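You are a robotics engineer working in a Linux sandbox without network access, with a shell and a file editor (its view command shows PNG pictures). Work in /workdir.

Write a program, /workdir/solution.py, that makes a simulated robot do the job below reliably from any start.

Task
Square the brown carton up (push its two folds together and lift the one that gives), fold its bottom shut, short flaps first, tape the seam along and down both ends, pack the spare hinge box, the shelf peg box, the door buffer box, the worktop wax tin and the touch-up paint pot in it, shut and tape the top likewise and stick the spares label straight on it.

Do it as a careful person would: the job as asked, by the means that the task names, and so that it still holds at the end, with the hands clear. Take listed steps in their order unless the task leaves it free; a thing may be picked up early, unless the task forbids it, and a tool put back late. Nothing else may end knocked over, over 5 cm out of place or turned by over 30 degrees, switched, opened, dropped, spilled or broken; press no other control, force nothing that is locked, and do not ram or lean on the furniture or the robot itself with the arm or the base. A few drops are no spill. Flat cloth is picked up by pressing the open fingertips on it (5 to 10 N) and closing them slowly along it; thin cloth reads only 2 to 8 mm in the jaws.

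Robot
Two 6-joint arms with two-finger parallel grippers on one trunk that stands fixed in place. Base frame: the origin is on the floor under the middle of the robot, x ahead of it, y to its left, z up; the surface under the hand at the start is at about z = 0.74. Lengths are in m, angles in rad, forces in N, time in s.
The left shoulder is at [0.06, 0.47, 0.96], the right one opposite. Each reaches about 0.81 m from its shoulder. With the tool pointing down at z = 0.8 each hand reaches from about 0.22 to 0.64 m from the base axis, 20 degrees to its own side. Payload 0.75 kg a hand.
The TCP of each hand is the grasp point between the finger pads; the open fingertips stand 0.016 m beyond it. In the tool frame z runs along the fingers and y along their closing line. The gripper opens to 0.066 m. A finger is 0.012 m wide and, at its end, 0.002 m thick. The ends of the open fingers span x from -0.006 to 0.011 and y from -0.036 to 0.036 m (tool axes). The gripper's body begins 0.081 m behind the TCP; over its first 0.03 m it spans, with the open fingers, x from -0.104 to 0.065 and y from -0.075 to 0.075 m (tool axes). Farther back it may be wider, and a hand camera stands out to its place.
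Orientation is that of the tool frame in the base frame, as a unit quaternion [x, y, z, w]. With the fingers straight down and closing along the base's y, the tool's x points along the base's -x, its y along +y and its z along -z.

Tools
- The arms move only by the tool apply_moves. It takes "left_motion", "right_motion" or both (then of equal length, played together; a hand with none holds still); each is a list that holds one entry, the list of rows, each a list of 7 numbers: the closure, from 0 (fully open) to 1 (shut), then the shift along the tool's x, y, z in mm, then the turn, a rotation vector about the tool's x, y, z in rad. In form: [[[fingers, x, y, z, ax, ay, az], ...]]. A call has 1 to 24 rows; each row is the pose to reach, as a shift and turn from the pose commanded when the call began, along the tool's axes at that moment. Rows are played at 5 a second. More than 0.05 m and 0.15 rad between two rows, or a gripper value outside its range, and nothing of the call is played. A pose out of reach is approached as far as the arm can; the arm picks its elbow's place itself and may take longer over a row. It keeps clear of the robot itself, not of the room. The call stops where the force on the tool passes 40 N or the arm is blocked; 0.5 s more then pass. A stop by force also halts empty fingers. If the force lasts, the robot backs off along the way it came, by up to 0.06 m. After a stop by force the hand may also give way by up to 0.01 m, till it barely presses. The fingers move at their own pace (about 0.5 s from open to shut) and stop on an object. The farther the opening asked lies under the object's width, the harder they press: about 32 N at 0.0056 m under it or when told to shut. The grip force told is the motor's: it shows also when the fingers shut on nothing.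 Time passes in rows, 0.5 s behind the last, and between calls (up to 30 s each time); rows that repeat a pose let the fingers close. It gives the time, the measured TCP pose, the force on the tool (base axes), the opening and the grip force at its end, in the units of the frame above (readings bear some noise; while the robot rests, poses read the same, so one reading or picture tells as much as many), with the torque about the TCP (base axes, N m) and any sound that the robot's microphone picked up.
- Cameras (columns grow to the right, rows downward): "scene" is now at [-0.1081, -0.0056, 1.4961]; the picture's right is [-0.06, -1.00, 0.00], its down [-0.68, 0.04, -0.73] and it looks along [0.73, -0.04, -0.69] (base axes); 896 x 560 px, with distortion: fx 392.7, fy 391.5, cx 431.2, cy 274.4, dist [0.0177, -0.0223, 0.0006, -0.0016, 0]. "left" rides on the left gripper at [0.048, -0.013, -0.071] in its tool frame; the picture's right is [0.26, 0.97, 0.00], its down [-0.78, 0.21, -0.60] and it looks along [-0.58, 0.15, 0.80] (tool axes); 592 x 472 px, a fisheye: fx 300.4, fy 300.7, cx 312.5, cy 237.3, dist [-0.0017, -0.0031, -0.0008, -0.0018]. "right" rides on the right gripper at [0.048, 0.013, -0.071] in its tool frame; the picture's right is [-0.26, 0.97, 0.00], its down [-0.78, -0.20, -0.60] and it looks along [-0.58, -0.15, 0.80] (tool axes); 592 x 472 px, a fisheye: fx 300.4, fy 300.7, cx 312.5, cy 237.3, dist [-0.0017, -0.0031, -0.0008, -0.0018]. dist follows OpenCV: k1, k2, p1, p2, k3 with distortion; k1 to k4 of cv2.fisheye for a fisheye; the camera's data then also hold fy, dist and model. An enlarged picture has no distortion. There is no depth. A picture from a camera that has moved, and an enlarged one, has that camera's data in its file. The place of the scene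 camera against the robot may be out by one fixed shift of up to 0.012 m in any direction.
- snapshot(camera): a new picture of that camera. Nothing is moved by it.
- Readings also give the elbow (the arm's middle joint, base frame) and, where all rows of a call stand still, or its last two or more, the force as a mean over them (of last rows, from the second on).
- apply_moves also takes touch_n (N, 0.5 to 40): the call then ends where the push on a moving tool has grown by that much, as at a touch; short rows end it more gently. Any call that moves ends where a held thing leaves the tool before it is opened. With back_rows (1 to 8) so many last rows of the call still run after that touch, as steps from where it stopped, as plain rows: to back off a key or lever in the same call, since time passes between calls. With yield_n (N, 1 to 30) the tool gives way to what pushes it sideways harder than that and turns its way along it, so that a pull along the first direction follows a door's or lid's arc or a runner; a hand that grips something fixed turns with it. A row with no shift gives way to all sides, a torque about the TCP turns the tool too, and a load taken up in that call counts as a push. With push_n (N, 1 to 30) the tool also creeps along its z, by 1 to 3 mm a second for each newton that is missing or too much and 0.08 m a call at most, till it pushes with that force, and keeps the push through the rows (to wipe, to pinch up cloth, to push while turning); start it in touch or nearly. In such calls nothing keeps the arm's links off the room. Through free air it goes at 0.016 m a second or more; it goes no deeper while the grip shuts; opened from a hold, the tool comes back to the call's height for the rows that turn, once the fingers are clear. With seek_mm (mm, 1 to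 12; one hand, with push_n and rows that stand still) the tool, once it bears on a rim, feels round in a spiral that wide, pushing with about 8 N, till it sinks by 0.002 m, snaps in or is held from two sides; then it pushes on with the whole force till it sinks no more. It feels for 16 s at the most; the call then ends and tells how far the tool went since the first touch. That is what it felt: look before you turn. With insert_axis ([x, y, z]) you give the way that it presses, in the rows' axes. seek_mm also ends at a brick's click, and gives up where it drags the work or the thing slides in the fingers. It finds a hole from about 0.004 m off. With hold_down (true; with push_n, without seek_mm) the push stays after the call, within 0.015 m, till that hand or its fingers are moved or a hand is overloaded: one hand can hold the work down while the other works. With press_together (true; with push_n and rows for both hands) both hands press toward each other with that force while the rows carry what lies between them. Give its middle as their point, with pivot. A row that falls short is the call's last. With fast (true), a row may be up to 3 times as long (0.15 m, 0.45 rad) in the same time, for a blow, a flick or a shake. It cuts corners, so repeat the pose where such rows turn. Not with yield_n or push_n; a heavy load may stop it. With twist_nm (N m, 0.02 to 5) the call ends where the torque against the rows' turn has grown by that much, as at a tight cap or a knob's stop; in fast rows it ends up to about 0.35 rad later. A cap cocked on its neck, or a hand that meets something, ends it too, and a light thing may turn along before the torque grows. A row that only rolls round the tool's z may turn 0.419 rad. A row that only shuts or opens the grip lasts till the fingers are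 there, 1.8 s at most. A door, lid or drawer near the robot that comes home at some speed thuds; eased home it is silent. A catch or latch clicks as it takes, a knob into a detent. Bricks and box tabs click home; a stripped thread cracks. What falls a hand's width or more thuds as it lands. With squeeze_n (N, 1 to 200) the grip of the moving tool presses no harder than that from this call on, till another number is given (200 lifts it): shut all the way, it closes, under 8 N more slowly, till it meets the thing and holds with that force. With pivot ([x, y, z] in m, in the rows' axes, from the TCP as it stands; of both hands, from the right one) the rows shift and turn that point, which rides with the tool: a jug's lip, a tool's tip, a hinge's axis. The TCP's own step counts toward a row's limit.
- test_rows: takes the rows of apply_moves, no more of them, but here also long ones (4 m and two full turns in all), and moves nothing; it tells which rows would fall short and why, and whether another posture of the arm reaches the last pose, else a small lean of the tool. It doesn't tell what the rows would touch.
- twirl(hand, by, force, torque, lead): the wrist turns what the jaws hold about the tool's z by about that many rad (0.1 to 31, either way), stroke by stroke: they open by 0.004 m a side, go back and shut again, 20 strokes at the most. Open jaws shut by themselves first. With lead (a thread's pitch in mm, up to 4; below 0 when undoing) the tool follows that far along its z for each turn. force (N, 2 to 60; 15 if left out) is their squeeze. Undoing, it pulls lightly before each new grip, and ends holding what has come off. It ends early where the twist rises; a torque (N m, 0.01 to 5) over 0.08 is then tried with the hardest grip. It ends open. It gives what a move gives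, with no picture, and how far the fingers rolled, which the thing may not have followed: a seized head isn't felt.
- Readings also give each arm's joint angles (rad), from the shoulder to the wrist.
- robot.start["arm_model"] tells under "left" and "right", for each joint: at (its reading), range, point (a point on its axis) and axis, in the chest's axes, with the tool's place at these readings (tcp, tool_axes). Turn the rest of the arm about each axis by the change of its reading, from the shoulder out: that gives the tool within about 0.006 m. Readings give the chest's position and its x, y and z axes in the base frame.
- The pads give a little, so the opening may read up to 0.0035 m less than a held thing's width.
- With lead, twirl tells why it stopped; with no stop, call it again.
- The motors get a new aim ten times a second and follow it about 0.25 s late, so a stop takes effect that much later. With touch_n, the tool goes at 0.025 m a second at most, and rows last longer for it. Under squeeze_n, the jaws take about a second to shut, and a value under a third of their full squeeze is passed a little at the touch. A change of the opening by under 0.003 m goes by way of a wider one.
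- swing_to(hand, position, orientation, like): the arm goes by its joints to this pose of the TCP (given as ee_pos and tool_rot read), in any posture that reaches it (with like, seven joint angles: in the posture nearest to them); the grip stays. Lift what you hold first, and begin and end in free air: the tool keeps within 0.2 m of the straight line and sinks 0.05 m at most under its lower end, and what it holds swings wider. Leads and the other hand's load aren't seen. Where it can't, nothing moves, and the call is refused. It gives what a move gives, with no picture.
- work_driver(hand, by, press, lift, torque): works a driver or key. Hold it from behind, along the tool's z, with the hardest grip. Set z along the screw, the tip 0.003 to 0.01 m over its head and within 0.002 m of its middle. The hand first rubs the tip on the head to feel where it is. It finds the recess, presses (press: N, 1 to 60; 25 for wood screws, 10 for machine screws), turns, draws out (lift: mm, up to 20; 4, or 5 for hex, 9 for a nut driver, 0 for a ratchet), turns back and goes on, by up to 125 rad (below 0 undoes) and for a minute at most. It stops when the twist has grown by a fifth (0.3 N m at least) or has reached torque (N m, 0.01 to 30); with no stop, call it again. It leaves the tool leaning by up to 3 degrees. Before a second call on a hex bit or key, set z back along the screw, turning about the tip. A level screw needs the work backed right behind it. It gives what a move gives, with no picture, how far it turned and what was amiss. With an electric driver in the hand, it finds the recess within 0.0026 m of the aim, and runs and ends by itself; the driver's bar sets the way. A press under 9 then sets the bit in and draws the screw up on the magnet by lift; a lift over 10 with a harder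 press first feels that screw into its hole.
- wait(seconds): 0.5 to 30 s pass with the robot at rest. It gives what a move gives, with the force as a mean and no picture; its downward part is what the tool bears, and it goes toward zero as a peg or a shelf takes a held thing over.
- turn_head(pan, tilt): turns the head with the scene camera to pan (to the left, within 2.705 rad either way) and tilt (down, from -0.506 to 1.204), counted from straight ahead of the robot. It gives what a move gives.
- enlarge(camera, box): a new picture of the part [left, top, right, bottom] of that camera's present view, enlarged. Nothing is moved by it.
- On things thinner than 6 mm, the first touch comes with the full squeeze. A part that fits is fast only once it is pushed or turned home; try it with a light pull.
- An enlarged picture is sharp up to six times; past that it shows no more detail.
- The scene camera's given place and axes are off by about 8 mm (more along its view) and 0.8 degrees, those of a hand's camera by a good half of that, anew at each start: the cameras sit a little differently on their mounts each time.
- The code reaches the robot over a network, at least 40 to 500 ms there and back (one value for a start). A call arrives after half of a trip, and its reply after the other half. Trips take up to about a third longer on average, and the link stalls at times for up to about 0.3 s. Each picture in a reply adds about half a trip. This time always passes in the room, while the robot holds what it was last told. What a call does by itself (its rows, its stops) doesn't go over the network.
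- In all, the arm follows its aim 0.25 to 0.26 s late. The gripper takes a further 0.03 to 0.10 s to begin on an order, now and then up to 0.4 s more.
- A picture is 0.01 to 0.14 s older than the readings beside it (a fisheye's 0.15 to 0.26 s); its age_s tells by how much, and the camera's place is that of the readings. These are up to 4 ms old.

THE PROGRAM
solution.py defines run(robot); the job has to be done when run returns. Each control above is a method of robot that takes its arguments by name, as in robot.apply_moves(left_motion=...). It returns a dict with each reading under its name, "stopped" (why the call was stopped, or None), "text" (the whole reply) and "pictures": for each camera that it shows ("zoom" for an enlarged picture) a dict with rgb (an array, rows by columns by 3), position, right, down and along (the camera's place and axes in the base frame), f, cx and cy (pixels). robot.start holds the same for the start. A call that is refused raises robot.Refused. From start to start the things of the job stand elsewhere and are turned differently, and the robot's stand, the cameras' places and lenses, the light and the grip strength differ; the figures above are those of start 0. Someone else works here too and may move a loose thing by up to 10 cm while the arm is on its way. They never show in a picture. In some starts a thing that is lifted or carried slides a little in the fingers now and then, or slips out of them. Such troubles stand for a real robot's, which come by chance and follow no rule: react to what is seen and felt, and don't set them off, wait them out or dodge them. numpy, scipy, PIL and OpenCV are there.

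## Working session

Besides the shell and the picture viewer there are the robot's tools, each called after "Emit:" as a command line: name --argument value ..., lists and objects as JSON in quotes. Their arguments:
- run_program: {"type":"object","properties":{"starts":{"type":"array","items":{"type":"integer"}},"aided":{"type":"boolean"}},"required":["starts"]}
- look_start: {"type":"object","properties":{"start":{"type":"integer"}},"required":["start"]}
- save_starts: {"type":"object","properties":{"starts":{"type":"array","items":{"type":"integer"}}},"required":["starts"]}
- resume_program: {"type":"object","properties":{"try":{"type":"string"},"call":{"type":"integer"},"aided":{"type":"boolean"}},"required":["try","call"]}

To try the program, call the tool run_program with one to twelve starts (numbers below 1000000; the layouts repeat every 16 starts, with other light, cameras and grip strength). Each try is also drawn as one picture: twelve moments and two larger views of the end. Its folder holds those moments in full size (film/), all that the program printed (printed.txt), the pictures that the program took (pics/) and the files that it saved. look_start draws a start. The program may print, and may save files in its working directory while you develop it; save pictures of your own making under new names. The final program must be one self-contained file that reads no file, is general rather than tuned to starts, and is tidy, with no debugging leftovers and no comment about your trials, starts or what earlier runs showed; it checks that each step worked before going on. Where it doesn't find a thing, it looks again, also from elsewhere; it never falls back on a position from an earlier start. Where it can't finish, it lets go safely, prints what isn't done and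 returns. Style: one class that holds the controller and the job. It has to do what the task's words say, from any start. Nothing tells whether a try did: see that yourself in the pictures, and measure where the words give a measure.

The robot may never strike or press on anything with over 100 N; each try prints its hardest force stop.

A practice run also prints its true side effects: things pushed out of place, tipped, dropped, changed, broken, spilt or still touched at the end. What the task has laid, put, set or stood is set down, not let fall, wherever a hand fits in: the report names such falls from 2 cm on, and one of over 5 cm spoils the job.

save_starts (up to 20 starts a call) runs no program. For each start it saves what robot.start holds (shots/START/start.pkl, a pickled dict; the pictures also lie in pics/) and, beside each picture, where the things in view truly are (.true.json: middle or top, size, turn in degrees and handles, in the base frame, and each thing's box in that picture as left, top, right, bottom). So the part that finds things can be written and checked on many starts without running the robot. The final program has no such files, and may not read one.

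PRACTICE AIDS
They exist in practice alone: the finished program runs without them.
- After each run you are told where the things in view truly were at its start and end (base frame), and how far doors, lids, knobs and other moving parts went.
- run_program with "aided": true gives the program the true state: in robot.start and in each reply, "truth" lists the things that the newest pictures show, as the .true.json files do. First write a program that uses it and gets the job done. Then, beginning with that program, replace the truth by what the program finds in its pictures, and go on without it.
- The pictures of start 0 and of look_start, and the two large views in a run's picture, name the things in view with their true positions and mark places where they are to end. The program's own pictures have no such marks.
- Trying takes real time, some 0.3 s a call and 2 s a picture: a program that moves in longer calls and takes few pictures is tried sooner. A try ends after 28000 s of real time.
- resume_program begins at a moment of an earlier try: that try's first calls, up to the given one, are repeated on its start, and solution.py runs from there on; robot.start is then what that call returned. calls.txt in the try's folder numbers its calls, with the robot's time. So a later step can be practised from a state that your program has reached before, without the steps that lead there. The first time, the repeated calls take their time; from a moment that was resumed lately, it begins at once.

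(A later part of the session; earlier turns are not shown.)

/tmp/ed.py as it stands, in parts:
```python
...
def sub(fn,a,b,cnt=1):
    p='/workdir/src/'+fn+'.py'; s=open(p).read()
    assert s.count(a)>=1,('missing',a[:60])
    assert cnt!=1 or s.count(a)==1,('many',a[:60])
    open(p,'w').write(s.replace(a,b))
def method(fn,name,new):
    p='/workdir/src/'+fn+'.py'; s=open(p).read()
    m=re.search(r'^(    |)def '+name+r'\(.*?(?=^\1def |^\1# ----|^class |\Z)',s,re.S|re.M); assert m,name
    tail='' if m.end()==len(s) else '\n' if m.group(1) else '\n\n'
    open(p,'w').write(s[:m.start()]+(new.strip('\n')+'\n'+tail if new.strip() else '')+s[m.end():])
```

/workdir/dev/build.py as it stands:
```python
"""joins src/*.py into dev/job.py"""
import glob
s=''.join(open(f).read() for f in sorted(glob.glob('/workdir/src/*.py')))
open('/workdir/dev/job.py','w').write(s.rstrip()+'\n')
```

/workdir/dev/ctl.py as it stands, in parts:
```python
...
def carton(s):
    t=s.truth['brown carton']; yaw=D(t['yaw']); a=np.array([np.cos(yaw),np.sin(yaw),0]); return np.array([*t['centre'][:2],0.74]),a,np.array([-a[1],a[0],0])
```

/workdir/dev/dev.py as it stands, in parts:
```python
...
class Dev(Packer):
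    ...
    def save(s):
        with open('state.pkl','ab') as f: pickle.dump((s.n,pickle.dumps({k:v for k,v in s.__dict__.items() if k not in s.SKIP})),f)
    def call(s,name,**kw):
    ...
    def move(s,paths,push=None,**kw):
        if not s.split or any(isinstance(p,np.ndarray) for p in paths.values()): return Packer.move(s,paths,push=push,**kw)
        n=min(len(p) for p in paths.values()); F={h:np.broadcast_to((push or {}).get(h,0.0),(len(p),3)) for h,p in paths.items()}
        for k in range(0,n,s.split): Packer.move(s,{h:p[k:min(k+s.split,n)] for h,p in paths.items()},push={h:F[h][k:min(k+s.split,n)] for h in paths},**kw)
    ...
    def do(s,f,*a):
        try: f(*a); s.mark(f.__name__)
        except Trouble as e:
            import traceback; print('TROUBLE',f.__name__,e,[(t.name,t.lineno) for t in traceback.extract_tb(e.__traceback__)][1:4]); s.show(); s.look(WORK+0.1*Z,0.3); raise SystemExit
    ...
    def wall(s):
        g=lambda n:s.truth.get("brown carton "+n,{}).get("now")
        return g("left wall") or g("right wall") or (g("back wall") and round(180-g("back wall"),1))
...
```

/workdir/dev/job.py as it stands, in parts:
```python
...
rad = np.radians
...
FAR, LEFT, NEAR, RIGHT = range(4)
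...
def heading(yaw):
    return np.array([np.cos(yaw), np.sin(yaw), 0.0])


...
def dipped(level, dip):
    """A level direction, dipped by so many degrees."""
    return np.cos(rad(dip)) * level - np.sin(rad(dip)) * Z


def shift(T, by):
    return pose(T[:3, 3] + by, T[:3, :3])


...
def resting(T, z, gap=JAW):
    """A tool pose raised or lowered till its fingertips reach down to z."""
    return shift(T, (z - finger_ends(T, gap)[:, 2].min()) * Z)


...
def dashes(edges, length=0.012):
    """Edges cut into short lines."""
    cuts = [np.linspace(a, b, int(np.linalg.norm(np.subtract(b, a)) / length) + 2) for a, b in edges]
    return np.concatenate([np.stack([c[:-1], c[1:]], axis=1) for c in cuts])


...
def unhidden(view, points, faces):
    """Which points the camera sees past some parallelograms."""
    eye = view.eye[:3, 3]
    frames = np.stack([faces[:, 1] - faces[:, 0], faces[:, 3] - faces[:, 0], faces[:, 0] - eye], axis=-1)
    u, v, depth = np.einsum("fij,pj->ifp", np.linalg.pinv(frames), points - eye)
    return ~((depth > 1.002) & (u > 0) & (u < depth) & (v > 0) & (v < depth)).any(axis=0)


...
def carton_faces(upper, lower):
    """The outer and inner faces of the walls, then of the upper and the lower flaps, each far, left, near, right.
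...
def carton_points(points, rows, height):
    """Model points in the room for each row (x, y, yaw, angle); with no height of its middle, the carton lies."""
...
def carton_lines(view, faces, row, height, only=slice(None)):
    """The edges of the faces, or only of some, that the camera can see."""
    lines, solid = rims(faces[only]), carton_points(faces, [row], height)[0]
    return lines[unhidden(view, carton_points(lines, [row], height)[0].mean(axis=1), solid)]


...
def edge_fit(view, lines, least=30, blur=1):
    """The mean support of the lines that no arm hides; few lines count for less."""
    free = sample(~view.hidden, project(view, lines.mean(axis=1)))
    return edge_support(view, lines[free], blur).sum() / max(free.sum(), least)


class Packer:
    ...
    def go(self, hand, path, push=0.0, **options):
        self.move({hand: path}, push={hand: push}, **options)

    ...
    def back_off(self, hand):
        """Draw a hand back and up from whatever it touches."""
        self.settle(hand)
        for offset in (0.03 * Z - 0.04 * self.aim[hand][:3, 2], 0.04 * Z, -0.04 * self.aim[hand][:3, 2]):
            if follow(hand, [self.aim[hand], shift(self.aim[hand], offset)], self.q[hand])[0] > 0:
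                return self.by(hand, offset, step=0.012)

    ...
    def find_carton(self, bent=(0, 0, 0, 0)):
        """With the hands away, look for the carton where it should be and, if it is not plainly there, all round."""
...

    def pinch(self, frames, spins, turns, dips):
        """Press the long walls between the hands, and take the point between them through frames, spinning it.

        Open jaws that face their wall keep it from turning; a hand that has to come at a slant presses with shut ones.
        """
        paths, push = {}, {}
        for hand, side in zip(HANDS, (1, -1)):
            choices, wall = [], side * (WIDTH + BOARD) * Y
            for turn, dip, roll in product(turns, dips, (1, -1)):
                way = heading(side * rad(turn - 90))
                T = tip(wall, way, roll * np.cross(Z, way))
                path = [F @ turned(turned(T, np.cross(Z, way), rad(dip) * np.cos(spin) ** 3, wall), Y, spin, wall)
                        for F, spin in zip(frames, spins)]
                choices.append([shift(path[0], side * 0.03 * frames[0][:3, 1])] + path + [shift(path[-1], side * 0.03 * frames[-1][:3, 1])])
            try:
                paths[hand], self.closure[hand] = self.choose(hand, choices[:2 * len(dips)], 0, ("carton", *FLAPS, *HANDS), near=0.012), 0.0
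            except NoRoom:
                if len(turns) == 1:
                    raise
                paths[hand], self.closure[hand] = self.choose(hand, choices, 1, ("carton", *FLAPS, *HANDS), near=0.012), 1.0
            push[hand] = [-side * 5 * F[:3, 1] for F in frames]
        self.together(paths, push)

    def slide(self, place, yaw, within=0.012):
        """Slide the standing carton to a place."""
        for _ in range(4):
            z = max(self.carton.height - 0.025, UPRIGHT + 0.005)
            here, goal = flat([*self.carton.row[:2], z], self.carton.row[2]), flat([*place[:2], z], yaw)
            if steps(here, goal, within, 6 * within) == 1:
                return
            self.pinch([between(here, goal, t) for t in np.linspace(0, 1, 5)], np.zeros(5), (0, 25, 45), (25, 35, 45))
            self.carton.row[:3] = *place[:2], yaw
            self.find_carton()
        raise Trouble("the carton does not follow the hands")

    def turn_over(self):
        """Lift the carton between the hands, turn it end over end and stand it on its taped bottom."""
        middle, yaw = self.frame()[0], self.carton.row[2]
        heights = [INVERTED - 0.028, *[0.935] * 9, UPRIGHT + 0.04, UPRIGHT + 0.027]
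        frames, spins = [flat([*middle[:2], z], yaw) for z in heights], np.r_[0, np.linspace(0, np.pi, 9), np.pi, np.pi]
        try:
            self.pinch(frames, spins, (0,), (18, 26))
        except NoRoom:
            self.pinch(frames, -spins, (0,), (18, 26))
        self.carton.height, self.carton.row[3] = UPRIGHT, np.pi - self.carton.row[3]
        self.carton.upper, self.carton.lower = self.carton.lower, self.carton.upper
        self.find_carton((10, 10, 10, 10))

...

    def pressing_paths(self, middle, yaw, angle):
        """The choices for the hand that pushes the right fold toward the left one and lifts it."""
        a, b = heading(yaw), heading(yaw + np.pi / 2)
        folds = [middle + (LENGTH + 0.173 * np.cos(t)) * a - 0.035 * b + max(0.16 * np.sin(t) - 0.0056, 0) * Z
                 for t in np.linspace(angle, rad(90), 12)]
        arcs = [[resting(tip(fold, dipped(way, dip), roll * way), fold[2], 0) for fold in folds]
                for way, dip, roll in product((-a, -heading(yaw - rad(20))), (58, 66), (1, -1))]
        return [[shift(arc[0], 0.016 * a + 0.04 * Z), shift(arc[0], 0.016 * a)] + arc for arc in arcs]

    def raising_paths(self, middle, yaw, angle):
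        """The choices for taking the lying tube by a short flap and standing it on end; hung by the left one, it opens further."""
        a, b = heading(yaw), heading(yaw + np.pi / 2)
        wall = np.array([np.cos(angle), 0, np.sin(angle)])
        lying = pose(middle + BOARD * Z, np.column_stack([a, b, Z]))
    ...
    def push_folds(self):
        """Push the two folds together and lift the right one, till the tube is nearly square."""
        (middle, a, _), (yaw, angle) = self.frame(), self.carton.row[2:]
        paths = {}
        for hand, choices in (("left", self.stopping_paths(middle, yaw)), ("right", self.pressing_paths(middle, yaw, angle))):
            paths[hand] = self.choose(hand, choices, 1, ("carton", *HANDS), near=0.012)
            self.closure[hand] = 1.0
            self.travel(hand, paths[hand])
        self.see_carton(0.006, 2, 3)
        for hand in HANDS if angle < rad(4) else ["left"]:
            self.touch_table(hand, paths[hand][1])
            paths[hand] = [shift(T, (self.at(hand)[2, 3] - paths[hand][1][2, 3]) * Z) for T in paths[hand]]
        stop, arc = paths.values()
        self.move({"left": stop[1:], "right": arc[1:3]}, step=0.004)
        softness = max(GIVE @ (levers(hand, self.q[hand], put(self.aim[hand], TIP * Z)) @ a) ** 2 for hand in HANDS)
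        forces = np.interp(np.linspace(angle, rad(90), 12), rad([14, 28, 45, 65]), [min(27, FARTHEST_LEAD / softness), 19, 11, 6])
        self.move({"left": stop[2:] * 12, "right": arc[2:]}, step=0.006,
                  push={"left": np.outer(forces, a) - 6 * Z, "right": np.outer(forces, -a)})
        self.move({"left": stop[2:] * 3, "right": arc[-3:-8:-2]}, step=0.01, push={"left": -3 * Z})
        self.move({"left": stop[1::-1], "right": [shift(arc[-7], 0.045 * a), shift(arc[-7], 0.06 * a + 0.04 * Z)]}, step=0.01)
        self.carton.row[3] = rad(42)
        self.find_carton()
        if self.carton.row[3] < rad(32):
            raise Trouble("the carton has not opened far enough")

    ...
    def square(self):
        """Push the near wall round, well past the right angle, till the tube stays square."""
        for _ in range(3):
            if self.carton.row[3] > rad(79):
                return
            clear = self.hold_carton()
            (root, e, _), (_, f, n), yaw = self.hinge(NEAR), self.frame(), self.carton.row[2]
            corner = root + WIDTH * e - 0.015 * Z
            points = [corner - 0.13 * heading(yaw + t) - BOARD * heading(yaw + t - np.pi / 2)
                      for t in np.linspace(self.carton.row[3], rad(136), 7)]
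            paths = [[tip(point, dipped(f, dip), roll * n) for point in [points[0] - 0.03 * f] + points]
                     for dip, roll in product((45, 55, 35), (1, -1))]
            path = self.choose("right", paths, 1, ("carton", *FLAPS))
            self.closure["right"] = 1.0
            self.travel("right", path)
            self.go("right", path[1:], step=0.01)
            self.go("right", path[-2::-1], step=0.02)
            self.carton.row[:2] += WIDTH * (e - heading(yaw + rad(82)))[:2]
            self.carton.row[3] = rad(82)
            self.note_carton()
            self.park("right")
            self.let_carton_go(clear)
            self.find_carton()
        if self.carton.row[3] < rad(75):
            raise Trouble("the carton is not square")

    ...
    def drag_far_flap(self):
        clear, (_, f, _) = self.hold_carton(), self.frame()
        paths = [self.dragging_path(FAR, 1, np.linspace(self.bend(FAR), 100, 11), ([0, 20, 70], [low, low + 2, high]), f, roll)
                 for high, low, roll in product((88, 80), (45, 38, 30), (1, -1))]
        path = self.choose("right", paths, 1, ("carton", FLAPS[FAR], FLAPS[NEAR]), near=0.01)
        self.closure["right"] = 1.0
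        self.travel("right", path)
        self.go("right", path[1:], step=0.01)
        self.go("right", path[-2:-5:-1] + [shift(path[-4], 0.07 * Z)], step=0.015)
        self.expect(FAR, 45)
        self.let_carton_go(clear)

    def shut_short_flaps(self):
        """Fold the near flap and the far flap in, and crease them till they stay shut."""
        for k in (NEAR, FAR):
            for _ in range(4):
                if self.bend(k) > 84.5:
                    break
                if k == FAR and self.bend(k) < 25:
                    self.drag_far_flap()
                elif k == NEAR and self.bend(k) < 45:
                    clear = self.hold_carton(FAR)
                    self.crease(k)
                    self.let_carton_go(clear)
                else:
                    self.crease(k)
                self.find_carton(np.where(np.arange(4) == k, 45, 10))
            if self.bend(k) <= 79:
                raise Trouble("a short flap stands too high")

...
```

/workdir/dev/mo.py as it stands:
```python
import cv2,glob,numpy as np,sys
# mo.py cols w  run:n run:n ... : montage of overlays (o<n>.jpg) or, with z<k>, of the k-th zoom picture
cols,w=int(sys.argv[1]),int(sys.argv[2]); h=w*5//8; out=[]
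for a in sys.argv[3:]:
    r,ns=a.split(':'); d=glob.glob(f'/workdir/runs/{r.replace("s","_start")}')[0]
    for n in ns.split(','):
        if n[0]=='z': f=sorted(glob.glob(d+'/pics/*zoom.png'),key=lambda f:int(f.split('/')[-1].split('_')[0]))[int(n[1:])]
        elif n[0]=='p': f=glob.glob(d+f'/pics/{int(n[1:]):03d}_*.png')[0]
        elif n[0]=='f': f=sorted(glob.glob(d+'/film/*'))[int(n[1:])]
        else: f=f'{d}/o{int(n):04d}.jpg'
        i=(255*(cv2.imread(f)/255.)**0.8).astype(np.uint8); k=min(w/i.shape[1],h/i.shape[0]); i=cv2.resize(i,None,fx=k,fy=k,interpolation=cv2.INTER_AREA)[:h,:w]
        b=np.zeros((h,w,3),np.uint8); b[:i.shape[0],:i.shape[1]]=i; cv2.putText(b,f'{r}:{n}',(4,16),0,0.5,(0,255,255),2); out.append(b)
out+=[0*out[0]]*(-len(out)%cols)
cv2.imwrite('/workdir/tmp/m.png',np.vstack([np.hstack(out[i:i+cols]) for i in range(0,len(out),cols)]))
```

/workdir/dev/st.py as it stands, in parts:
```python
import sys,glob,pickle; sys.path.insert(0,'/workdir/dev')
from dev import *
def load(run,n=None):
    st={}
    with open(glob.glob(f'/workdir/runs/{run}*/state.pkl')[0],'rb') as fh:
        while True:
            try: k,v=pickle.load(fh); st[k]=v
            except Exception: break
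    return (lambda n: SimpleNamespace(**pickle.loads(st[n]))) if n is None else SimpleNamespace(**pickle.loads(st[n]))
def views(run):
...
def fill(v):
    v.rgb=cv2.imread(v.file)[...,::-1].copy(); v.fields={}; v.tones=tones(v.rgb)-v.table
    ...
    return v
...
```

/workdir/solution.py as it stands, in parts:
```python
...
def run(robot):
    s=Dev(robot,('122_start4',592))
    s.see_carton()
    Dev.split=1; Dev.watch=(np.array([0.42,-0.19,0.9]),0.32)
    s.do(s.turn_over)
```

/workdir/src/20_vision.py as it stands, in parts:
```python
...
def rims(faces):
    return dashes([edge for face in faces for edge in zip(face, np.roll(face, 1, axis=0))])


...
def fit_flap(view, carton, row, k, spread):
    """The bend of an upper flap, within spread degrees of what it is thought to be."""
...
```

```bash
cd /workdir; cat dev/st.py; cat > /tmp/ff.py <<'E'
import sys; sys.path.insert(0,'/workdir/dev')
from st import *
import job
from job import *
for run,ns in (('122_start1',(245,283,293,472,491,504,510)),('122_start0',None),('122_start4',None)):
    V=views(run); S=None
    for v in V:
        if ns and v.n not in ns: continue
        try: st=load(run,v.n+1)
        except Exception: continue
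        c=st['carton']
        if c.height is None or v.half<0.25 or v.half>0.3: continue
        if not ns and (max(c.upper[[0,2]])<rad(30) or max(c.upper[[1,3]])>rad(30) or v.half<0.27): continue
        fill(v); o=''
        for k in (0,2):
            def fit(bend):
                faces = carton_faces(np.where(np.arange(4) == k, bend, c.upper), c.lower)
                lines = carton_lines(v, faces, c.row, c.height, slice(8 + 2 * k, 10 + 2 * k))
                return edge_fit(v, carton_points(lines, [c.row], c.height)[0], blur=2)
            B=np.arange(-30,140,1.5); F=np.array([fit(rad(b)) for b in B]); i=F.argmax(); j=np.where(abs(B-B[i])>12,F,0).argmax()
            o+=f' | {np.degrees(c.upper[k]):.0f}: {B[i]:.0f} f{F[i]:.2f} 2nd {B[j]:.0f} f{F[j]:.2f}'
        print(run[-2:],v.n,o)
E
OMP_NUM_THREADS=1 python3 /tmp/ff.py
```

```text
import sys,glob,pickle; sys.path.insert(0,'/workdir/dev')
from dev import *
def load(run,n=None):
    st={}
    with open(glob.glob(f'/workdir/runs/{run}*/state.pkl')[0],'rb') as fh:
        while True:
            try: k,v=pickle.load(fh); st[k]=v
            except Exception: break
    return (lambda n: SimpleNamespace(**pickle.loads(st[n]))) if n is None else SimpleNamespace(**pickle.loads(st[n]))
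def views(run):
    d=glob.glob(f'/workdir/runs/{run}*')[0]; out={}
    pics=[(json.load(open(j)),j[:-5]+'.png') for j in sorted(glob.glob(d+'/pics/*zoom.json'),key=lambda f:int(f.split('/')[-1].split('_')[0]))]; k=0
    with open(d+'/views.pkl','rb') as fh:
        while True:
            try: v=pickle.load(fh)
            except Exception: break
            while abs(pics[k][0]['f']-v.f)>0.06 or abs(pics[k][0]['cx']-v.centre[0])>0.06 or abs(pics[k][0]['cy']-v.centre[1])>0.06: k+=1
            v.file=pics[k][1]; k+=1; out[v.n]=v
    return out
def fill(v):
    v.rgb=cv2.imread(v.file)[...,::-1].copy(); v.fields={}; v.tones=tones(v.rgb)-v.table
    solid=cv2.morphologyEx(coloured(v,"dark").astype(np.uint8),cv2.MORPH_OPEN,np.ones((9,9))); v.hidden=cv2.dilate(solid,np.ones((9,9)))>0
    return v
def packer(run,n):
    p=Packer.__new__(Packer); p.__dict__.update(vars(load(run,n))); return pTraceback (most recent call last):
  File "/tmp/ff.py", line 8, in <module>
    if ns and v.n not in ns: continue
              ^^^
AttributeError: 'int' object has no attribute 'n'
```

```bash
cd /workdir; sed -i 's/for v in V:/for v in V.values():/; s/V=views(run); S=None/V=views(run); S=load(run)/; s/st=load(run,v.n+1)/st=S(v.n+1)/; s/st\[.carton.\]/st.carton/' /tmp/ff.py; OMP_NUM_THREADS=1 python3 /tmp/ff.py
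```

```text
t1 245  | -2: -3 f0.21 2nd 134 f0.11 | 72: 72 f0.30 2nd 86 f0.29
t1 283  | -3: -3 f0.20 2nd 140 f0.11 | 69: 75 f0.22 2nd 88 f0.19
t1 293  | -3: -3 f0.21 2nd 140 f0.11 | 75: 69 f0.23 2nd 82 f0.20
t1 472  | -3: -3 f0.22 2nd 80 f0.11 | 82: 82 f0.27 2nd 96 f0.21
t1 491  | 42: 42 f0.18 2nd -3 f0.08 | 84: 104 f0.22 2nd 36 f0.17
t1 504  | 100: 100 f0.33 2nd 40 f0.13 | 85: 104 f0.23 2nd -21 f0.18
t1 510  | 100: 100 f0.32 2nd 40 f0.12 | 85: 104 f0.22 2nd -21 f0.18
t0 321  | -1: -2 f0.24 2nd 132 f0.12 | 110: 118 f0.21 2nd -21 f0.17
t0 340  | 48: 48 f0.17 2nd 136 f0.09 | 100: 94 f0.24 2nd -21 f0.19
t0 353  | 93: 93 f0.30 2nd 45 f0.14 | 92: 93 f0.25 2nd 22 f0.20
t0 368  | 93: 92 f0.30 2nd 129 f0.13 | 92: 93 f0.23 2nd 42 f0.17
t0 679  | 2: 2 f0.30 2nd 136 f0.16 | 94: 94 f0.23 2nd -10 f0.18
t0 697  | 48: 48 f0.27 2nd 30 f0.13 | 90: 92 f0.29 2nd 58 f0.21
t0 708  | 88: 88 f0.33 2nd 140 f0.18 | 92: 92 f0.25 2nd 54 f0.19
t4 453  | -1: 0 f0.23 2nd 132 f0.10 | 108: 108 f0.22 2nd -16 f0.16
t4 486  | 46: 48 f0.18 2nd 34 f0.09 | 96: 96 f0.21 2nd -16 f0.16
t4 499  | 94: 94 f0.31 2nd 132 f0.15 | 95: 94 f0.22 2nd -24 f0.19
t4 516  | 94: 92 f0.29 2nd 128 f0.14 | 95: 96 f0.21 2nd -18 f0.17
t4 625  | -2: 70 f0.12 2nd 12 f0.09 | 72: 10 f0.09 2nd -14 f0.07
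```

```bash
cd /workdir; sed -n '/^def dashes/,/^def fit_edges/p' src/20_vision.py; cat > /tmp/ff.py <<'E'
import sys; sys.path.insert(0,'/workdir/dev')
from st import *
import job
from job import *
for run,ns in (('122_start1',(245,258,283,293,460,472,491,504)),('122_start0',None),('122_start4',None),('112_start13',None)):
    try: V=views(run); S=load(run)
    except Exception as e: print(run,e); continue
    for v in V.values():
        if ns and v.n not in ns: continue
        try: st=S(v.n+1)
        except Exception: continue
        c=st.carton
        if c.height is None or v.half<0.25 or v.half>0.3: continue
        if not ns and (max(c.upper[[0,2]])<rad(30) or max(c.upper[[1,3]])>rad(30) or v.half<0.27): continue
        fill(v); o=''
        for k in (0,2):
            def fit(bend):
                faces = carton_faces(np.where(np.arange(4) == k, bend, c.upper), c.lower)
                lines = dashes(faces[8+2*k:10+2*k,2:]); solid=carton_points(faces,[c.row],c.height)[0]; L=carton_points(lines,[c.row],c.height)[0]
                L=L[unhidden(v,L.mean(axis=1),solid)]
                return edge_fit(v, L, 10,blur=2)
            B=np.arange(-30,140,1.5); F=np.array([fit(rad(b)) for b in B]); i=F.argmax(); j=np.where(abs(B-B[i])>12,F,0).argmax()
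            o+=f' | {np.degrees(c.upper[k]):.0f} f{fit(c.upper[k]):.2f}: {B[i]:.0f} f{F[i]:.2f} 2nd {B[j]:.0f} f{F[j]:.2f}'
        print(run[-2:],v.n,o)
E
OMP_NUM_THREADS=1 python3 /tmp/ff.py
```

```text
def dashes(edges, length=0.012):
    """Edges cut into short lines."""
    cuts = [np.linspace(a, b, int(np.linalg.norm(np.subtract(b, a)) / length) + 2) for a, b in edges]
    return np.concatenate([np.stack([c[:-1], c[1:]], axis=1) for c in cuts])


def rims(faces):
    return dashes([edge for face in faces for edge in zip(face, np.roll(face, 1, axis=0))])


def unhidden(view, points, faces):
    """Which points the camera sees past some parallelograms."""
    eye = view.eye[:3, 3]
    frames = np.stack([faces[:, 1] - faces[:, 0], faces[:, 3] - faces[:, 0], faces[:, 0] - eye], axis=-1)
    u, v, depth = np.einsum("fij,pj->ifp", np.linalg.pinv(frames), points - eye)
    return ~((depth > 1.002) & (u > 0) & (u < depth) & (v > 0) & (v < depth)).any(axis=0)


def finger_marks(view, T, gap):
    """The fingertips that show as dark wedges near where they should: their places on the tool and in the picture."""
    dark = (np.clip((-view.tones[..., 2] - 0.35) / 0.4, 0, 1) * (np.abs(view.tones[..., 0] + 0.12) < 0.33))
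    scale = pixels_per_metre(view, T[:3, 3])
    reach, slack, fingers = int(0.035 * scale), int(0.005 * scale), []
    for side in (1, -1):
        shape = (FINGER + gap / 2 * Y) * [1, side, 1]
        corners = project(view, put(T, shape))
        end = corners[:4].mean(axis=0)
        r = int(min(0.02 * scale, 0.8 * np.linalg.norm(corners[4:].mean(axis=0) - end)))
        wedge, disc = np.zeros((2, 2 * r + 1, 2 * r + 1), np.uint8)
        cv2.fillConvexPoly(wedge, cv2.convexHull(((corners - end + r) * 16).astype(np.int32)), 1, shift=4)
        weight = (cv2.circle(disc, (r, r), r, 1, -1) * cv2.dilate(wedge, np.ones((21, 21)))).astype(np.float32)
        patch = cv2.getRectSubPix(dark.astype(np.float32), (2 * (r + reach) + 1,) * 2, end.tolist())
        misfit = 1 + cv2.matchTemplate(patch, weight * (1 - 2 * wedge.astype(np.float32)), cv2.TM_CCORR) / (weight * wedge).sum()
        fingers.append((shape[:4].mean(axis=0), end, misfit))
    both = sum(np.minimum(ndimage.minimum_filter(misfit, slack), 0.35) + 0.01 * misfit for _, _, misfit in fingers)
    near = np.zeros(both.shape, bool)
    near[np.unravel_index(both.argmin(), both.shape)] = True
    near = ndimage.maximum_filter(near, 2 * slack)
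    return [(point, end + ndimage.minimum_position(misfit, near)[::-1] - reach)
            for point, end, misfit in fingers if misfit[near].min() < 0.2]


def fit_errors(sightings, touches):
    """The errors of both arms' joints and of the camera's place, from fingertips seen and touches on the table."""
    doubt = np.r_[np.full(12, 0.03), np.full(3, 0.01), np.full(3, 0.012)]

    def misses(errors):
        back, out = inverse(nudge(errors[12:], WORK)), []
        for k, q, view, point, pixel in sightings:
            place = put(back @ forward(HANDS[k], q + errors[6 * k:6 * k + 6]), point)
            out += list((project(view, place) - pixel) / pixels_per_metre(view, place))
        out += [2 * (finger_ends(forward(HANDS[k], q + errors[6 * k:6 * k + 6]))[:, 2].min() - TABLE) for k, q in touches]
        return np.r_[np.divide(out, 0.0007), errors / doubt]

    errors = np.zeros(18)
    for loss in ("soft_l1", "cauchy"):
        fit = least_squares(misses, errors, x_scale=doubt, loss=loss, ftol=1e-4)
        errors = fit.x
    return errors, 0.0007 * np.median(np.abs(fit.fun[:-18]))


# ---- the carton ----

def carton_faces(upper, lower):
    """The outer and inner faces of the walls, then of the upper and the lower flaps, each far, left, near, right.

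    A corner is (a, b, height), and lies in the plan at the complex place a + b exp(i angle between the walls).
    """
    faces = []
    for end, bends in ((0, [0] * 4), (1, upper), (-1, lower)):
        for side, bend in enumerate(bends):
            long, way = side % 2, 1 if side < 2 else -1
            run, out = np.array([[1, 0, 0], [1j * way, 0, 0]] if long else [[0, 1, 0], [0, -1j * way, 0]])
            middle = way * (WIDTH * Y if long else LENGTH * X)
            run = run * ((LENGTH if long else WIDTH) - 0.003 * abs(end))
            if end:
                root = middle + end * HINGE[long] * Z
                rise = FLAP * (end * np.cos(bend) * Z - np.sin(bend) * out)
                out = np.cos(bend) * out + end * np.sin(bend) * Z
            else:
                root, rise = middle - HINGE[long] * Z, 2 * HINGE[long] * Z
            face = np.array([root - run, root + run, root + run + rise, root - run + rise])
            faces += [face + BOARD * out, face]
    return np.array(faces)


def carton_points(points, rows, height):
    """Model points in the room for each row (x, y, yaw, angle); with no height of its middle, the carton lies."""
    x, y, yaw, angle = np.reshape(np.transpose(rows), (4, -1) + (1,) * (points.ndim - 1))
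    plan, z = points[..., 0] + points[..., 1] * np.exp(1j * angle), points[..., 2].real
    if height is None:
        plan = plan + WIDTH * np.exp(1j * angle)
        plan, z, height = plan.real + 1j * z, plan.imag, TABLE + BOARD
    plan = plan * np.exp(1j * yaw)
    return np.stack(np.broadcast_arrays(plan.real + x, plan.imag + y, z + height), axis=-1)


def carton_lines(view, faces, row, height, only=slice(None)):
    """The edges of the faces, or only of some, that the camera can see."""
    lines, solid = rims(faces[only]), carton_points(faces, [row], height)[0]
    return lines[unhidden(view, carton_points(lines, [row], height)[0].mean(axis=1), solid)]


def fit_carton(view, faces, row, height, spread):
    """Where the carton is, within spread of row, and how well its edges that no arm hides fit there."""
    tries = int(np.clip(np.prod(1 + np.array(spread) / [0.008, 0.008, 0.06, 0.12]) * 2, 600, 20000))
    for stride, spread, tries in ((4, spread, tries), (1, np.minimum(spread, [0.005, 0.005, 0.04, 0.06]), 300)):
        lines = carton_lines(view, faces, row, height)[::stride]
        row, _ = fit_edges(view, lambda rows: carton_points(lines, rows, height), row, spread, tries)
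    return row, edge_fit(view, carton_points(lines, [row], height)[0])


def fit_flap(view, carton, row, k, spread):
    """The bend of an upper flap, within spread degrees of what it is thought to be."""

    def fit(bend):
        faces = carton_faces(np.where(np.arange(4) == k, bend, carton.upper), carton.lower)
        lines = carton_lines(view, faces, row, carton.height, slice(8 + 2 * k, 10 + 2 * k))
        return edge_fit(view, carton_points(lines, [row], carton.height)[0], blur=2)

    bends = carton.upper[k] + rad(np.arange(-spread, spread + 1, 1.5))
    return max(bends[(bends > rad(-75)) & (bends < rad(110))], key=fit)


def edge_fit(view, lines, least=30, blur=1):
    """The mean support of the lines that no arm hides; few lines count for less."""
    free = sample(~view.hidden, project(view, lines.mean(axis=1)))
    return edge_support(view, lines[free], blur).sum() / max(free.sum(), least)

t1 245  | -2 f0.19: -3 f0.18 2nd 40 f0.07 | 72 f-0.02: -21 f0.17 2nd 4 f0.00
t1 258  | -2 f0.17: -3 f0.17 2nd 40 f0.08 | 69 f-0.03: -22 f0.14 2nd -30 f-0.01
t1 283  | -3 f0.18: -3 f0.18 2nd 40 f0.09 | 69 f-0.03: -22 f0.15 2nd -30 f0.00
t1 293  | -3 f0.18: -3 f0.18 2nd 40 f0.11 | 75 f-0.03: -22 f0.15 2nd -30 f-0.00
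t1 460  | -3 f0.20: -3 f0.20 2nd 36 f0.10 | 79 f-0.03: -18 f0.13 2nd -30 f-0.01
t1 472  | -3 f0.20: -3 f0.21 2nd 36 f0.07 | 82 f-0.03: -18 f0.11 2nd -2 f0.00
t1 491  | 42 f0.12: 36 f0.16 2nd -20 f0.02 | 84 f-0.03: 104 f0.29 2nd 36 f0.14
t1 504  | 100 f0.35: 100 f0.35 2nd 40 f0.14 | 85 f-0.02: 104 f0.36 2nd -21 f0.15
t0 321  | -1 f0.20: -2 f0.21 2nd 40 f0.10 | 110 f-0.03: 118 f0.24 2nd -21 f0.14
t0 340  | 48 f0.14: 46 f0.15 2nd 136 f0.01 | 100 f0.00: 94 f0.36 2nd -21 f0.17
t0 353  | 93 f0.27: 93 f0.27 2nd 45 f0.16 | 92 f0.39: 93 f0.41 2nd -27 f0.20
t0 368  | 93 f0.18: 90 f0.29 2nd 36 f0.11 | 92 f0.28: 94 f0.33 2nd 42 f0.17
t0 679  | 2 f0.23: 2 f0.23 2nd 32 f0.16 | 94 f0.38: 94 f0.38 2nd 54 f0.27
t0 697  | 48 f0.23: 48 f0.23 2nd 30 f0.12 | 90 f0.39: 92 f0.39 2nd 58 f0.28
t0 708  | 88 f0.30: 87 f0.31 2nd 32 f0.15 | 92 f0.39: 93 f0.39 2nd 54 f0.27
t4 453  | -1 f0.15: 0 f0.18 2nd 38 f0.04 | 108 f0.24: 108 f0.24 2nd -16 f0.13
t4 486  | 46 f0.15: 45 f0.15 2nd -9 f0.01 | 96 f0.30: 94 f0.32 2nd 39 f0.16
t4 499  | 94 f0.30: 94 f0.30 2nd 42 f0.13 | 95 f0.36: 94 f0.36 2nd -24 f0.17
t4 516  | 94 f0.09: 90 f0.28 2nd 38 f0.12 | 95 f0.31: 96 f0.31 2nd 38 f0.16
t4 625  | -2 f0.00: 70 f0.21 2nd 14 f0.18 | 72 f-0.00: 100 f0.21 2nd 10 f0.15
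```

```bash
cd /workdir; cat dev/ed.py; cat > /tmp/e.py <<'E'
import sys; sys.path.insert(0,'/workdir/dev')
from ed import *
V='20_vision'; C='60_carton'; F='70_flaps'
s=open('/workdir/src/20_vision.py').read()
a=s.index('def carton_lines'); b=s.index('def fit_carton')
s=s[:a]+'''def carton_lines(view, faces, row, height, lines=None):
    """The edges of the faces, or only some lines on them, that the camera can see."""
    lines, solid = rims(faces) if lines is None else lines, carton_points(faces, [row], height)[0]
    return lines[unhidden(view, carton_points(lines, [row], height)[0].mean(axis=1), solid)]


'''+s[b:]
a=s.index('def fit_flap'); b=s.index('def edge_fit')
s=s[:a]+'''def fit_flap(view, carton, row, k, spread):
    """The bend of an upper flap, within spread degrees of what it is thought to be.

    A creased short flap may stand anywhere; if its free edge does not show, it hangs inside its wall.
    """

    def fits(bend):
        faces = carton_faces(np.where(np.arange(4) == k, bend, carton.upper), carton.lower)
        flap = faces[8 + 2 * k:10 + 2 * k]
        seen = [carton_lines(view, faces, row, carton.height, lines) for lines in (dashes(flap[:, 2:]), rims(flap))]
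        return [edge_fit(view, carton_points(lines, [row], carton.height)[0], least, 2) for lines, least in zip(seen, (20, 30))]

    creased = k in (NEAR, FAR) and carton.upper[k] > rad(80) and spread < 90
    bends = rad(np.arange(42, 135, 1.5)) if creased else carton.upper[k] + rad(np.arange(-spread, spread + 1, 1.5))
    bend = max(bends[(bends > rad(-75)) & (bends < rad(135 if creased else 110))], key=lambda bend: sum(fits(bend)))
    return rad(160) if creased and fits(bend)[0] < 0.06 else bend


'''+s[b:]
open('/workdir/src/20_vision.py','w').write(s)
E
python3 /tmp/e.py; grep -n "carton_lines" src/*.py dev/dev.py | cut -c1-140
```

```text
import re,sys
def sub(fn,a,b,cnt=1):
    p='/workdir/src/'+fn+'.py'; s=open(p).read()
    assert s.count(a)>=1,('missing',a[:60])
    assert cnt!=1 or s.count(a)==1,('many',a[:60])
    open(p,'w').write(s.replace(a,b))
def method(fn,name,new):
    p='/workdir/src/'+fn+'.py'; s=open(p).read()
    m=re.search(r'^(    |)def '+name+r'\(.*?(?=^\1def |^\1# ----|^class |\Z)',s,re.S|re.M); assert m,name
    tail='' if m.end()==len(s) else '\n' if m.group(1) else '\n\n'
    open(p,'w').write(s[:m.start()]+(new.strip('\n')+'\n'+tail if new.strip() else '')+s[m.end():])
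src/20_vision.py:254:def carton_lines(view, faces, row, height, lines=None):
src/20_vision.py:264:        lines = carton_lines(view, faces, row, height)[::stride]
src/20_vision.py:278:        seen = [carton_lines(view, faces, row, carton.height, lines) for lines in (dashes(flap[:, 2:]), rims(flap))]
dev/dev.py:137:            lines=carton_points(carton_lines(v,s.faces(),s.carton.row,s.carton.height),[s.carton.row],s.carton.height)[0]
```

```bash
cd /workdir; cat > /tmp/e.py <<'E'
import sys; sys.path.insert(0,'/workdir/dev')
from ed import *
V='20_vision'; C='60_carton'; F='70_flaps'; T='75_tape'
sub(V,'''carton.upper[k] > rad(80) and spread < 90
    bends = rad(np.arange(42, 135, 1.5)) if creased''','''carton.upper[k] > rad(80)
    bends = rad(np.arange(-8, 135, 1.5)) if creased''')
sub(C,'def pinch(self, frames, spins, turns, dips):','def pinch(self, frames, spins, turns, dips, force):')
sub(C,'[-side * 5 * F[:3, 1] for F in frames]','[-side * force * F[:3, 1] for F in frames]')
sub(C,'(0, 25, 45), (25, 35, 45))','(0, 25, 45), (25, 35, 45), 5)')
sub(C,'(0,), (18, 26))','(0,), (18, 26), 11)',2)
sub(C,'''        self.move({"left": stop[2:] * 3,''','''        self.call("wait", seconds=20)
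        self.move({"left": stop[2:] * 3,''')
sub(F,'''            self.go("right", path[-2::-1], step=0.02)
''','''            self.call("wait", seconds=5)
            self.go("right", path[-2::-1], step=0.02)
''')
sub(F,'heading(yaw + rad(82))','heading(yaw + rad(87))'); sub(F,'self.carton.row[3] = rad(82)','self.carton.row[3] = rad(87)')
sub(F,'if self.carton.row[3] > rad(79):','if self.carton.row[3] > rad(83):')
sub(F,'for k in (NEAR, FAR):\n            for _ in range(4):','for k in (NEAR, FAR, NEAR):\n            for _ in range(4):')
sub(F,'self.go("right", path[-2:-5:-1] + [shift(path[-4], 0.07 * Z)], step=0.015)','self.go("right", path[-2:-7:-1], step=0.015)\n        self.back_off("right")')
p='/workdir/dev/dev.py'; s=open(p).read()
s=s.replace("pickle.dumps({k:v for k,v in s.__dict__.items() if k not in s.SKIP})","pickle.dumps({'_now':{k:v for k,v in s.now.items() if k not in('pictures','truth')},**{k:v for k,v in s.__dict__.items() if k not in s.SKIP and k!='_now'}})")
open(p,'w').write(s)
E
python3 /tmp/e.py; cat > solution.py <<'E'
import sys; sys.path.insert(0,'/workdir/dev')
from dev import *
def run(robot):
    s=Dev(robot,('122_start3',212))
    s.find_carton()
    Dev.split=3; Dev.watch=(np.array([0.47,-0.15,0.8]),0.32)
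    s.do(s.push_folds)
E
```

```text
(no output)
```

Emit:
resume_program --try "122_start3" --call 212 --aided true

```text
start 3: the program ran to its end; ended at 498 s after 39 calls; force stops 0; side effects: none; picture: runs/124_start3/film.png
truly, at the start (base frame, m): brown carton middle [0.446, -0.131, 0.742], turned -95.0 degrees; spare hinge box middle [0.383, 0.174, 0.757], turned -34.0 degrees; brown carton inside top [0.402, -0.126, 0.828], turned -95.0 degrees; shelf peg box middle [0.367, 0.077, 0.753], turned 166.0 degrees; door buffer box middle [0.536, 0.276, 0.755], turned 175.0 degrees; worktop wax tin middle [0.608, 0.039, 0.753], turned 162.0 degrees; touch-up paint pot middle [0.581, 0.171, 0.765], turned 164.0 degrees; spares label middle [0.675, 0.196, 0.815], turned -68.0 degrees; brown carton left bottom flap middle [0.36, -0.087, 0.749], turned to 0.0 degrees (shut 90.0, open 0.0); brown carton front bottom flap middle [0.353, -0.122, 0.742], turned to 0.0 degrees (shut 90.0, open 0.0); brown carton left wall middle [0.45, -0.096, 0.749], turned to 2.0 degrees (shut 90.0, open 0.0); brown carton back bottom flap middle [0.337, -0.291, 0.752], turned to 0.0 degrees (shut 90.0, open 0.0); brown carton back wall middle [0.431, -0.3, 0.752], turned to 178.0 degrees (shut 90.0, open 0.0); brown carton left top flap middle [0.539, -0.104, 0.749], turned to 0.0 degrees (shut 90.0, open 0.0); brown carton right bottom flap middle [0.338, -0.326, 0.745], turned to -0.0 degrees (shut 90.0, open 0.0); brown carton front top flap middle [0.54, -0.139, 0.742], turned to 0.0 degrees (shut 90.0, open 0.0)
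truly, at the end (base frame, m): brown carton middle [0.478, -0.122, 0.742], turned -82.0 degrees; spare hinge box middle [0.383, 0.174, 0.757], turned -34.0 degrees; brown carton inside top [0.433, -0.129, 0.828], turned -82.0 degrees; shelf peg box middle [0.362, 0.311, 0.753], turned 180.0 degrees; door buffer box middle [0.536, 0.276, 0.755], turned 175.0 degrees; worktop wax tin middle [0.465, 0.392, 0.753], turned 139.0 degrees; touch-up paint pot middle [0.581, 0.171, 0.765], turned 164.0 degrees; spares label middle [0.675, 0.196, 0.815], turned -68.0 degrees
truly, parts that move: brown carton left bottom flap turns from 90 (shut) to 0 (open) degrees: 0 at the start, 0 to 1.1 on the way, 0.8 at the end; brown carton front bottom flap turns from 90 (shut) to 0 (open) degrees: 0 at the start, 0 to 0.2 on the way, 0.2 at the end; brown carton left wall turns from 90 (shut) to 0 (open) degrees: 2 at the start, 2 to 71.7 on the way, 18 at the end; brown carton back bottom flap turns from 90 (shut) to 0 (open) degrees: 0 at the start, 0 to 0 on the way, 0 at the end; brown carton back wall turns from 90 (shut) to 0 (open) degrees: 178 at the start, 108.3 to 178 on the way, 162 at the end; brown carton left top flap turns from 90 (shut) to 0 (open) degrees: 0 at the start, 0 to 0 on the way, 0 at the end; brown carton right bottom flap turns from 90 (shut) to 0 (open) degrees: -0 at the start, -0 to 1.8 on the way, 0.9 at the end; brown carton front top flap turns from 90 (shut) to 0 (open) degrees: 0 at the start, 0 to 0.2 on the way, 0.2 at the end
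[213] C 0.471 -0.124 -81 3 f0.42 e-4,-1,-0 wNone t0
[217] C 0.469 -0.124 -81 2 f0.39 e-6,-1,-0 w2.0 t0
220 touch_:934 e-6,-1,-0 w2.0 t0 [0 0 0 0] l[0,-3,3]F[-2,1,1] r[1,2,1]F[-2,1,0]
222 touch_:936 e-6,-1,-0 w2.0 t0 [0 0 0 0] l[0,-3,4]F[-3,5,7] r[2,1,2]F[-2,0,2]
[222] touch left [0.41 0.02] z 0.4 lag 4.3 F [-3.  5.  7.]
224 touch_:934 e-6,-1,-0 w2.0 t0 [0 0 0 0] l[0,-3,4]F[-4,4,5] r[2,1,2]F[-1,1,0]
226 touch_:936 e-6,-1,-0 w2.0 t0 [0 0 0 0] l[0,-4,4]F[-3,4,4] r[2,2,3]F[-3,-1,5]
228 touch_:936 e-6,-1,-0 w2.0 t0 [0 0 0 0] l[0,-4,4]F[-3,3,5] r[2,1,8]F[-8,-3,14]
[228] touch right [ 0.49 -0.44] z 0.3 lag 7.6 F [-8. -3. 14.]
230 push_f:1399 e-6,-1,-0 w2.0 t0 [0 0 0 0] l[1,0,1]F[-2,2,1] r[1,-4,0]F[2,-2,-1]
232 push_f:1402 e-7,1,1 w16.9 t0 [0 0 0 0] l[1,-6,2]F[-4,18,3] r[-6,1,0]F[4,-17,0]
234 push_f:1402 e-8,-0,1 w39.9 t0 [0 0 0 0] l[1,-6,2]F[-1,8,4] r[-1,-4,4]F[3,-11,4]
236 push_f:1402 e-8,1,-0 w69.1 t0 [0 0 0 0] l[-1,-5,0]F[0,1,2] r[-2,8,-1]F[0,-2,0]
238 push_f:1402 e-12,-1,-2 w71.3 t11 [1 0 2 0] l[-1,-5,0]F[-1,6,4] r[10,-16,2]F[-1,-12,2]
240 push_f:1404 e-13,-3,-2 w69.7 t13 [1 0 2 0] l[-1,-4,-1]F[-2,6,3] r[11,-13,4]F[1,-12,2]
242 push_f:1405 e-8,-1,1 w40.3 t0 [1 0 1 0] l[-1,-4,-1]F[0,0,4] r[0,-2,-2]F[-2,0,1]
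244 push_f:1406 e-9,-2,1 w18.0 t0 [1 0 1 0] l[-1,2,-5]F[0,-1,-1] r[-1,1,-1]F[0,-1,-2]
[248] C 0.469 -0.124 -81 42 f0.06 e-9,-2,1 wNone t0
[250] C 0.474 -0.124 -81 17 f0.37 e-4,-2,1 wNone t0
TROUBLE push_folds the carton has not opened far enough [('push_folds', 1410)]
[250]  | l [0.299 0.5   1.08 ] e[-1.2  0.2 -0.4] 0.3d F[ 1. -0.  0.] g0.0 | r [ 0.261 -0.66   1.1  ] e[0.7 0.4 0.4] 0.2d F[ 2. -0.  2.] g0.0
```

```bash
cd /workdir; ls runs/124_start3/pics/*zoom.png | tail -9 | tr '\n' ' '; python3 dev/mo.py 3 530 124s3:z-8,z-7,z-6
```

```text
runs/124_start3/pics/273_zoom.png runs/124_start3/pics/276_zoom.png runs/124_start3/pics/278_zoom.png runs/124_start3/pics/281_zoom.png runs/124_start3/pics/283_zoom.png runs/124_start3/pics/287_zoom.png runs/124_start3/pics/288_zoom.png runs/124_start3/pics/289_zoom.png runs/124_start3/pics/291_zoom.png 
```

View /workdir/tmp/m.png

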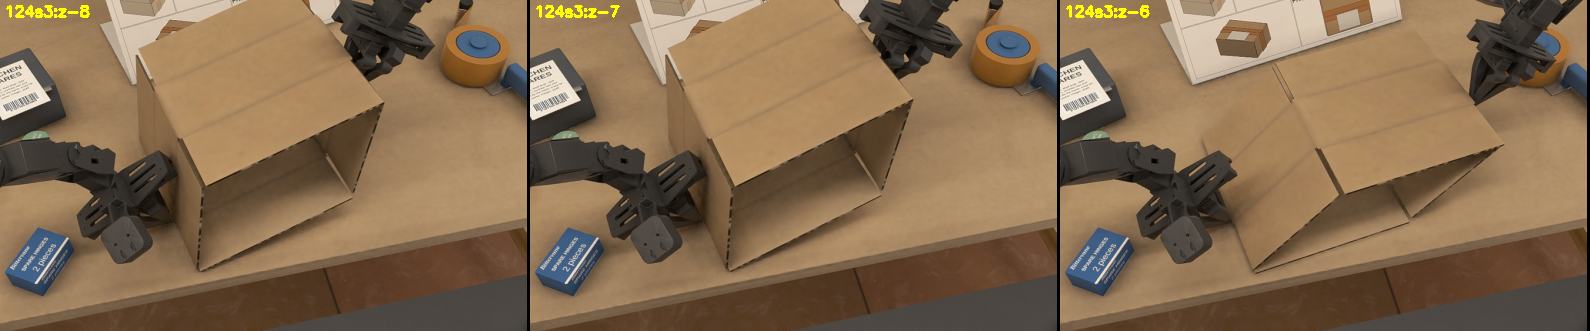

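```bash
cd /workdir; cat > /tmp/e.py <<'E'
import sys; sys.path.insert(0,'/workdir/dev')
from ed import *
V='20_vision'; C='60_carton'; F='70_flaps'; T='75_tape'
sub(C,'''        self.call("wait", seconds=20)\n''','')
sub(F,'''            self.call("wait", seconds=5)\n''','')
sub(F,'heading(yaw + rad(87))','heading(yaw + rad(82))'); sub(F,'self.carton.row[3] = rad(87)','self.carton.row[3] = rad(82)')
sub(F,'if self.carton.row[3] > rad(83):','if self.carton.row[3] > rad(79):')
method(C,'pressing_paths','''
    def pressing_paths(self, middle, yaw, angle):
        """The choices for the hand that pushes the right fold toward the left one and lifts it.

        The fingers steepen on the way, so that their flank keeps the tube from tipping.
        """
        a, b = heading(yaw), heading(yaw + np.pi / 2)
        turns = np.linspace(angle, rad(96), 12)
        folds = [middle + (LENGTH + 0.173 * np.cos(t)) * a - 0.035 * b + max(0.16 * np.sin(t) - 0.0056, 0) * Z for t in turns]
        arcs = [[resting(tip(fold, dipped(way, np.interp(t, rad([20, 65]), [dip, 82])), roll * way), fold[2], 0) for fold, t in zip(folds, turns)]
                for way, dip, roll in product((-a, -heading(yaw - rad(20))), (58, 66), (1, -1))]
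        return [[shift(arc[0], 0.016 * a + 0.04 * Z), shift(arc[0], 0.016 * a)] + arc for arc in arcs]
''')
sub(C,'np.linspace(angle, rad(90), 12), rad([14','np.linspace(angle, rad(96), 12), rad([14')
E
python3 /tmp/e.py
```

```text
(no output)
```

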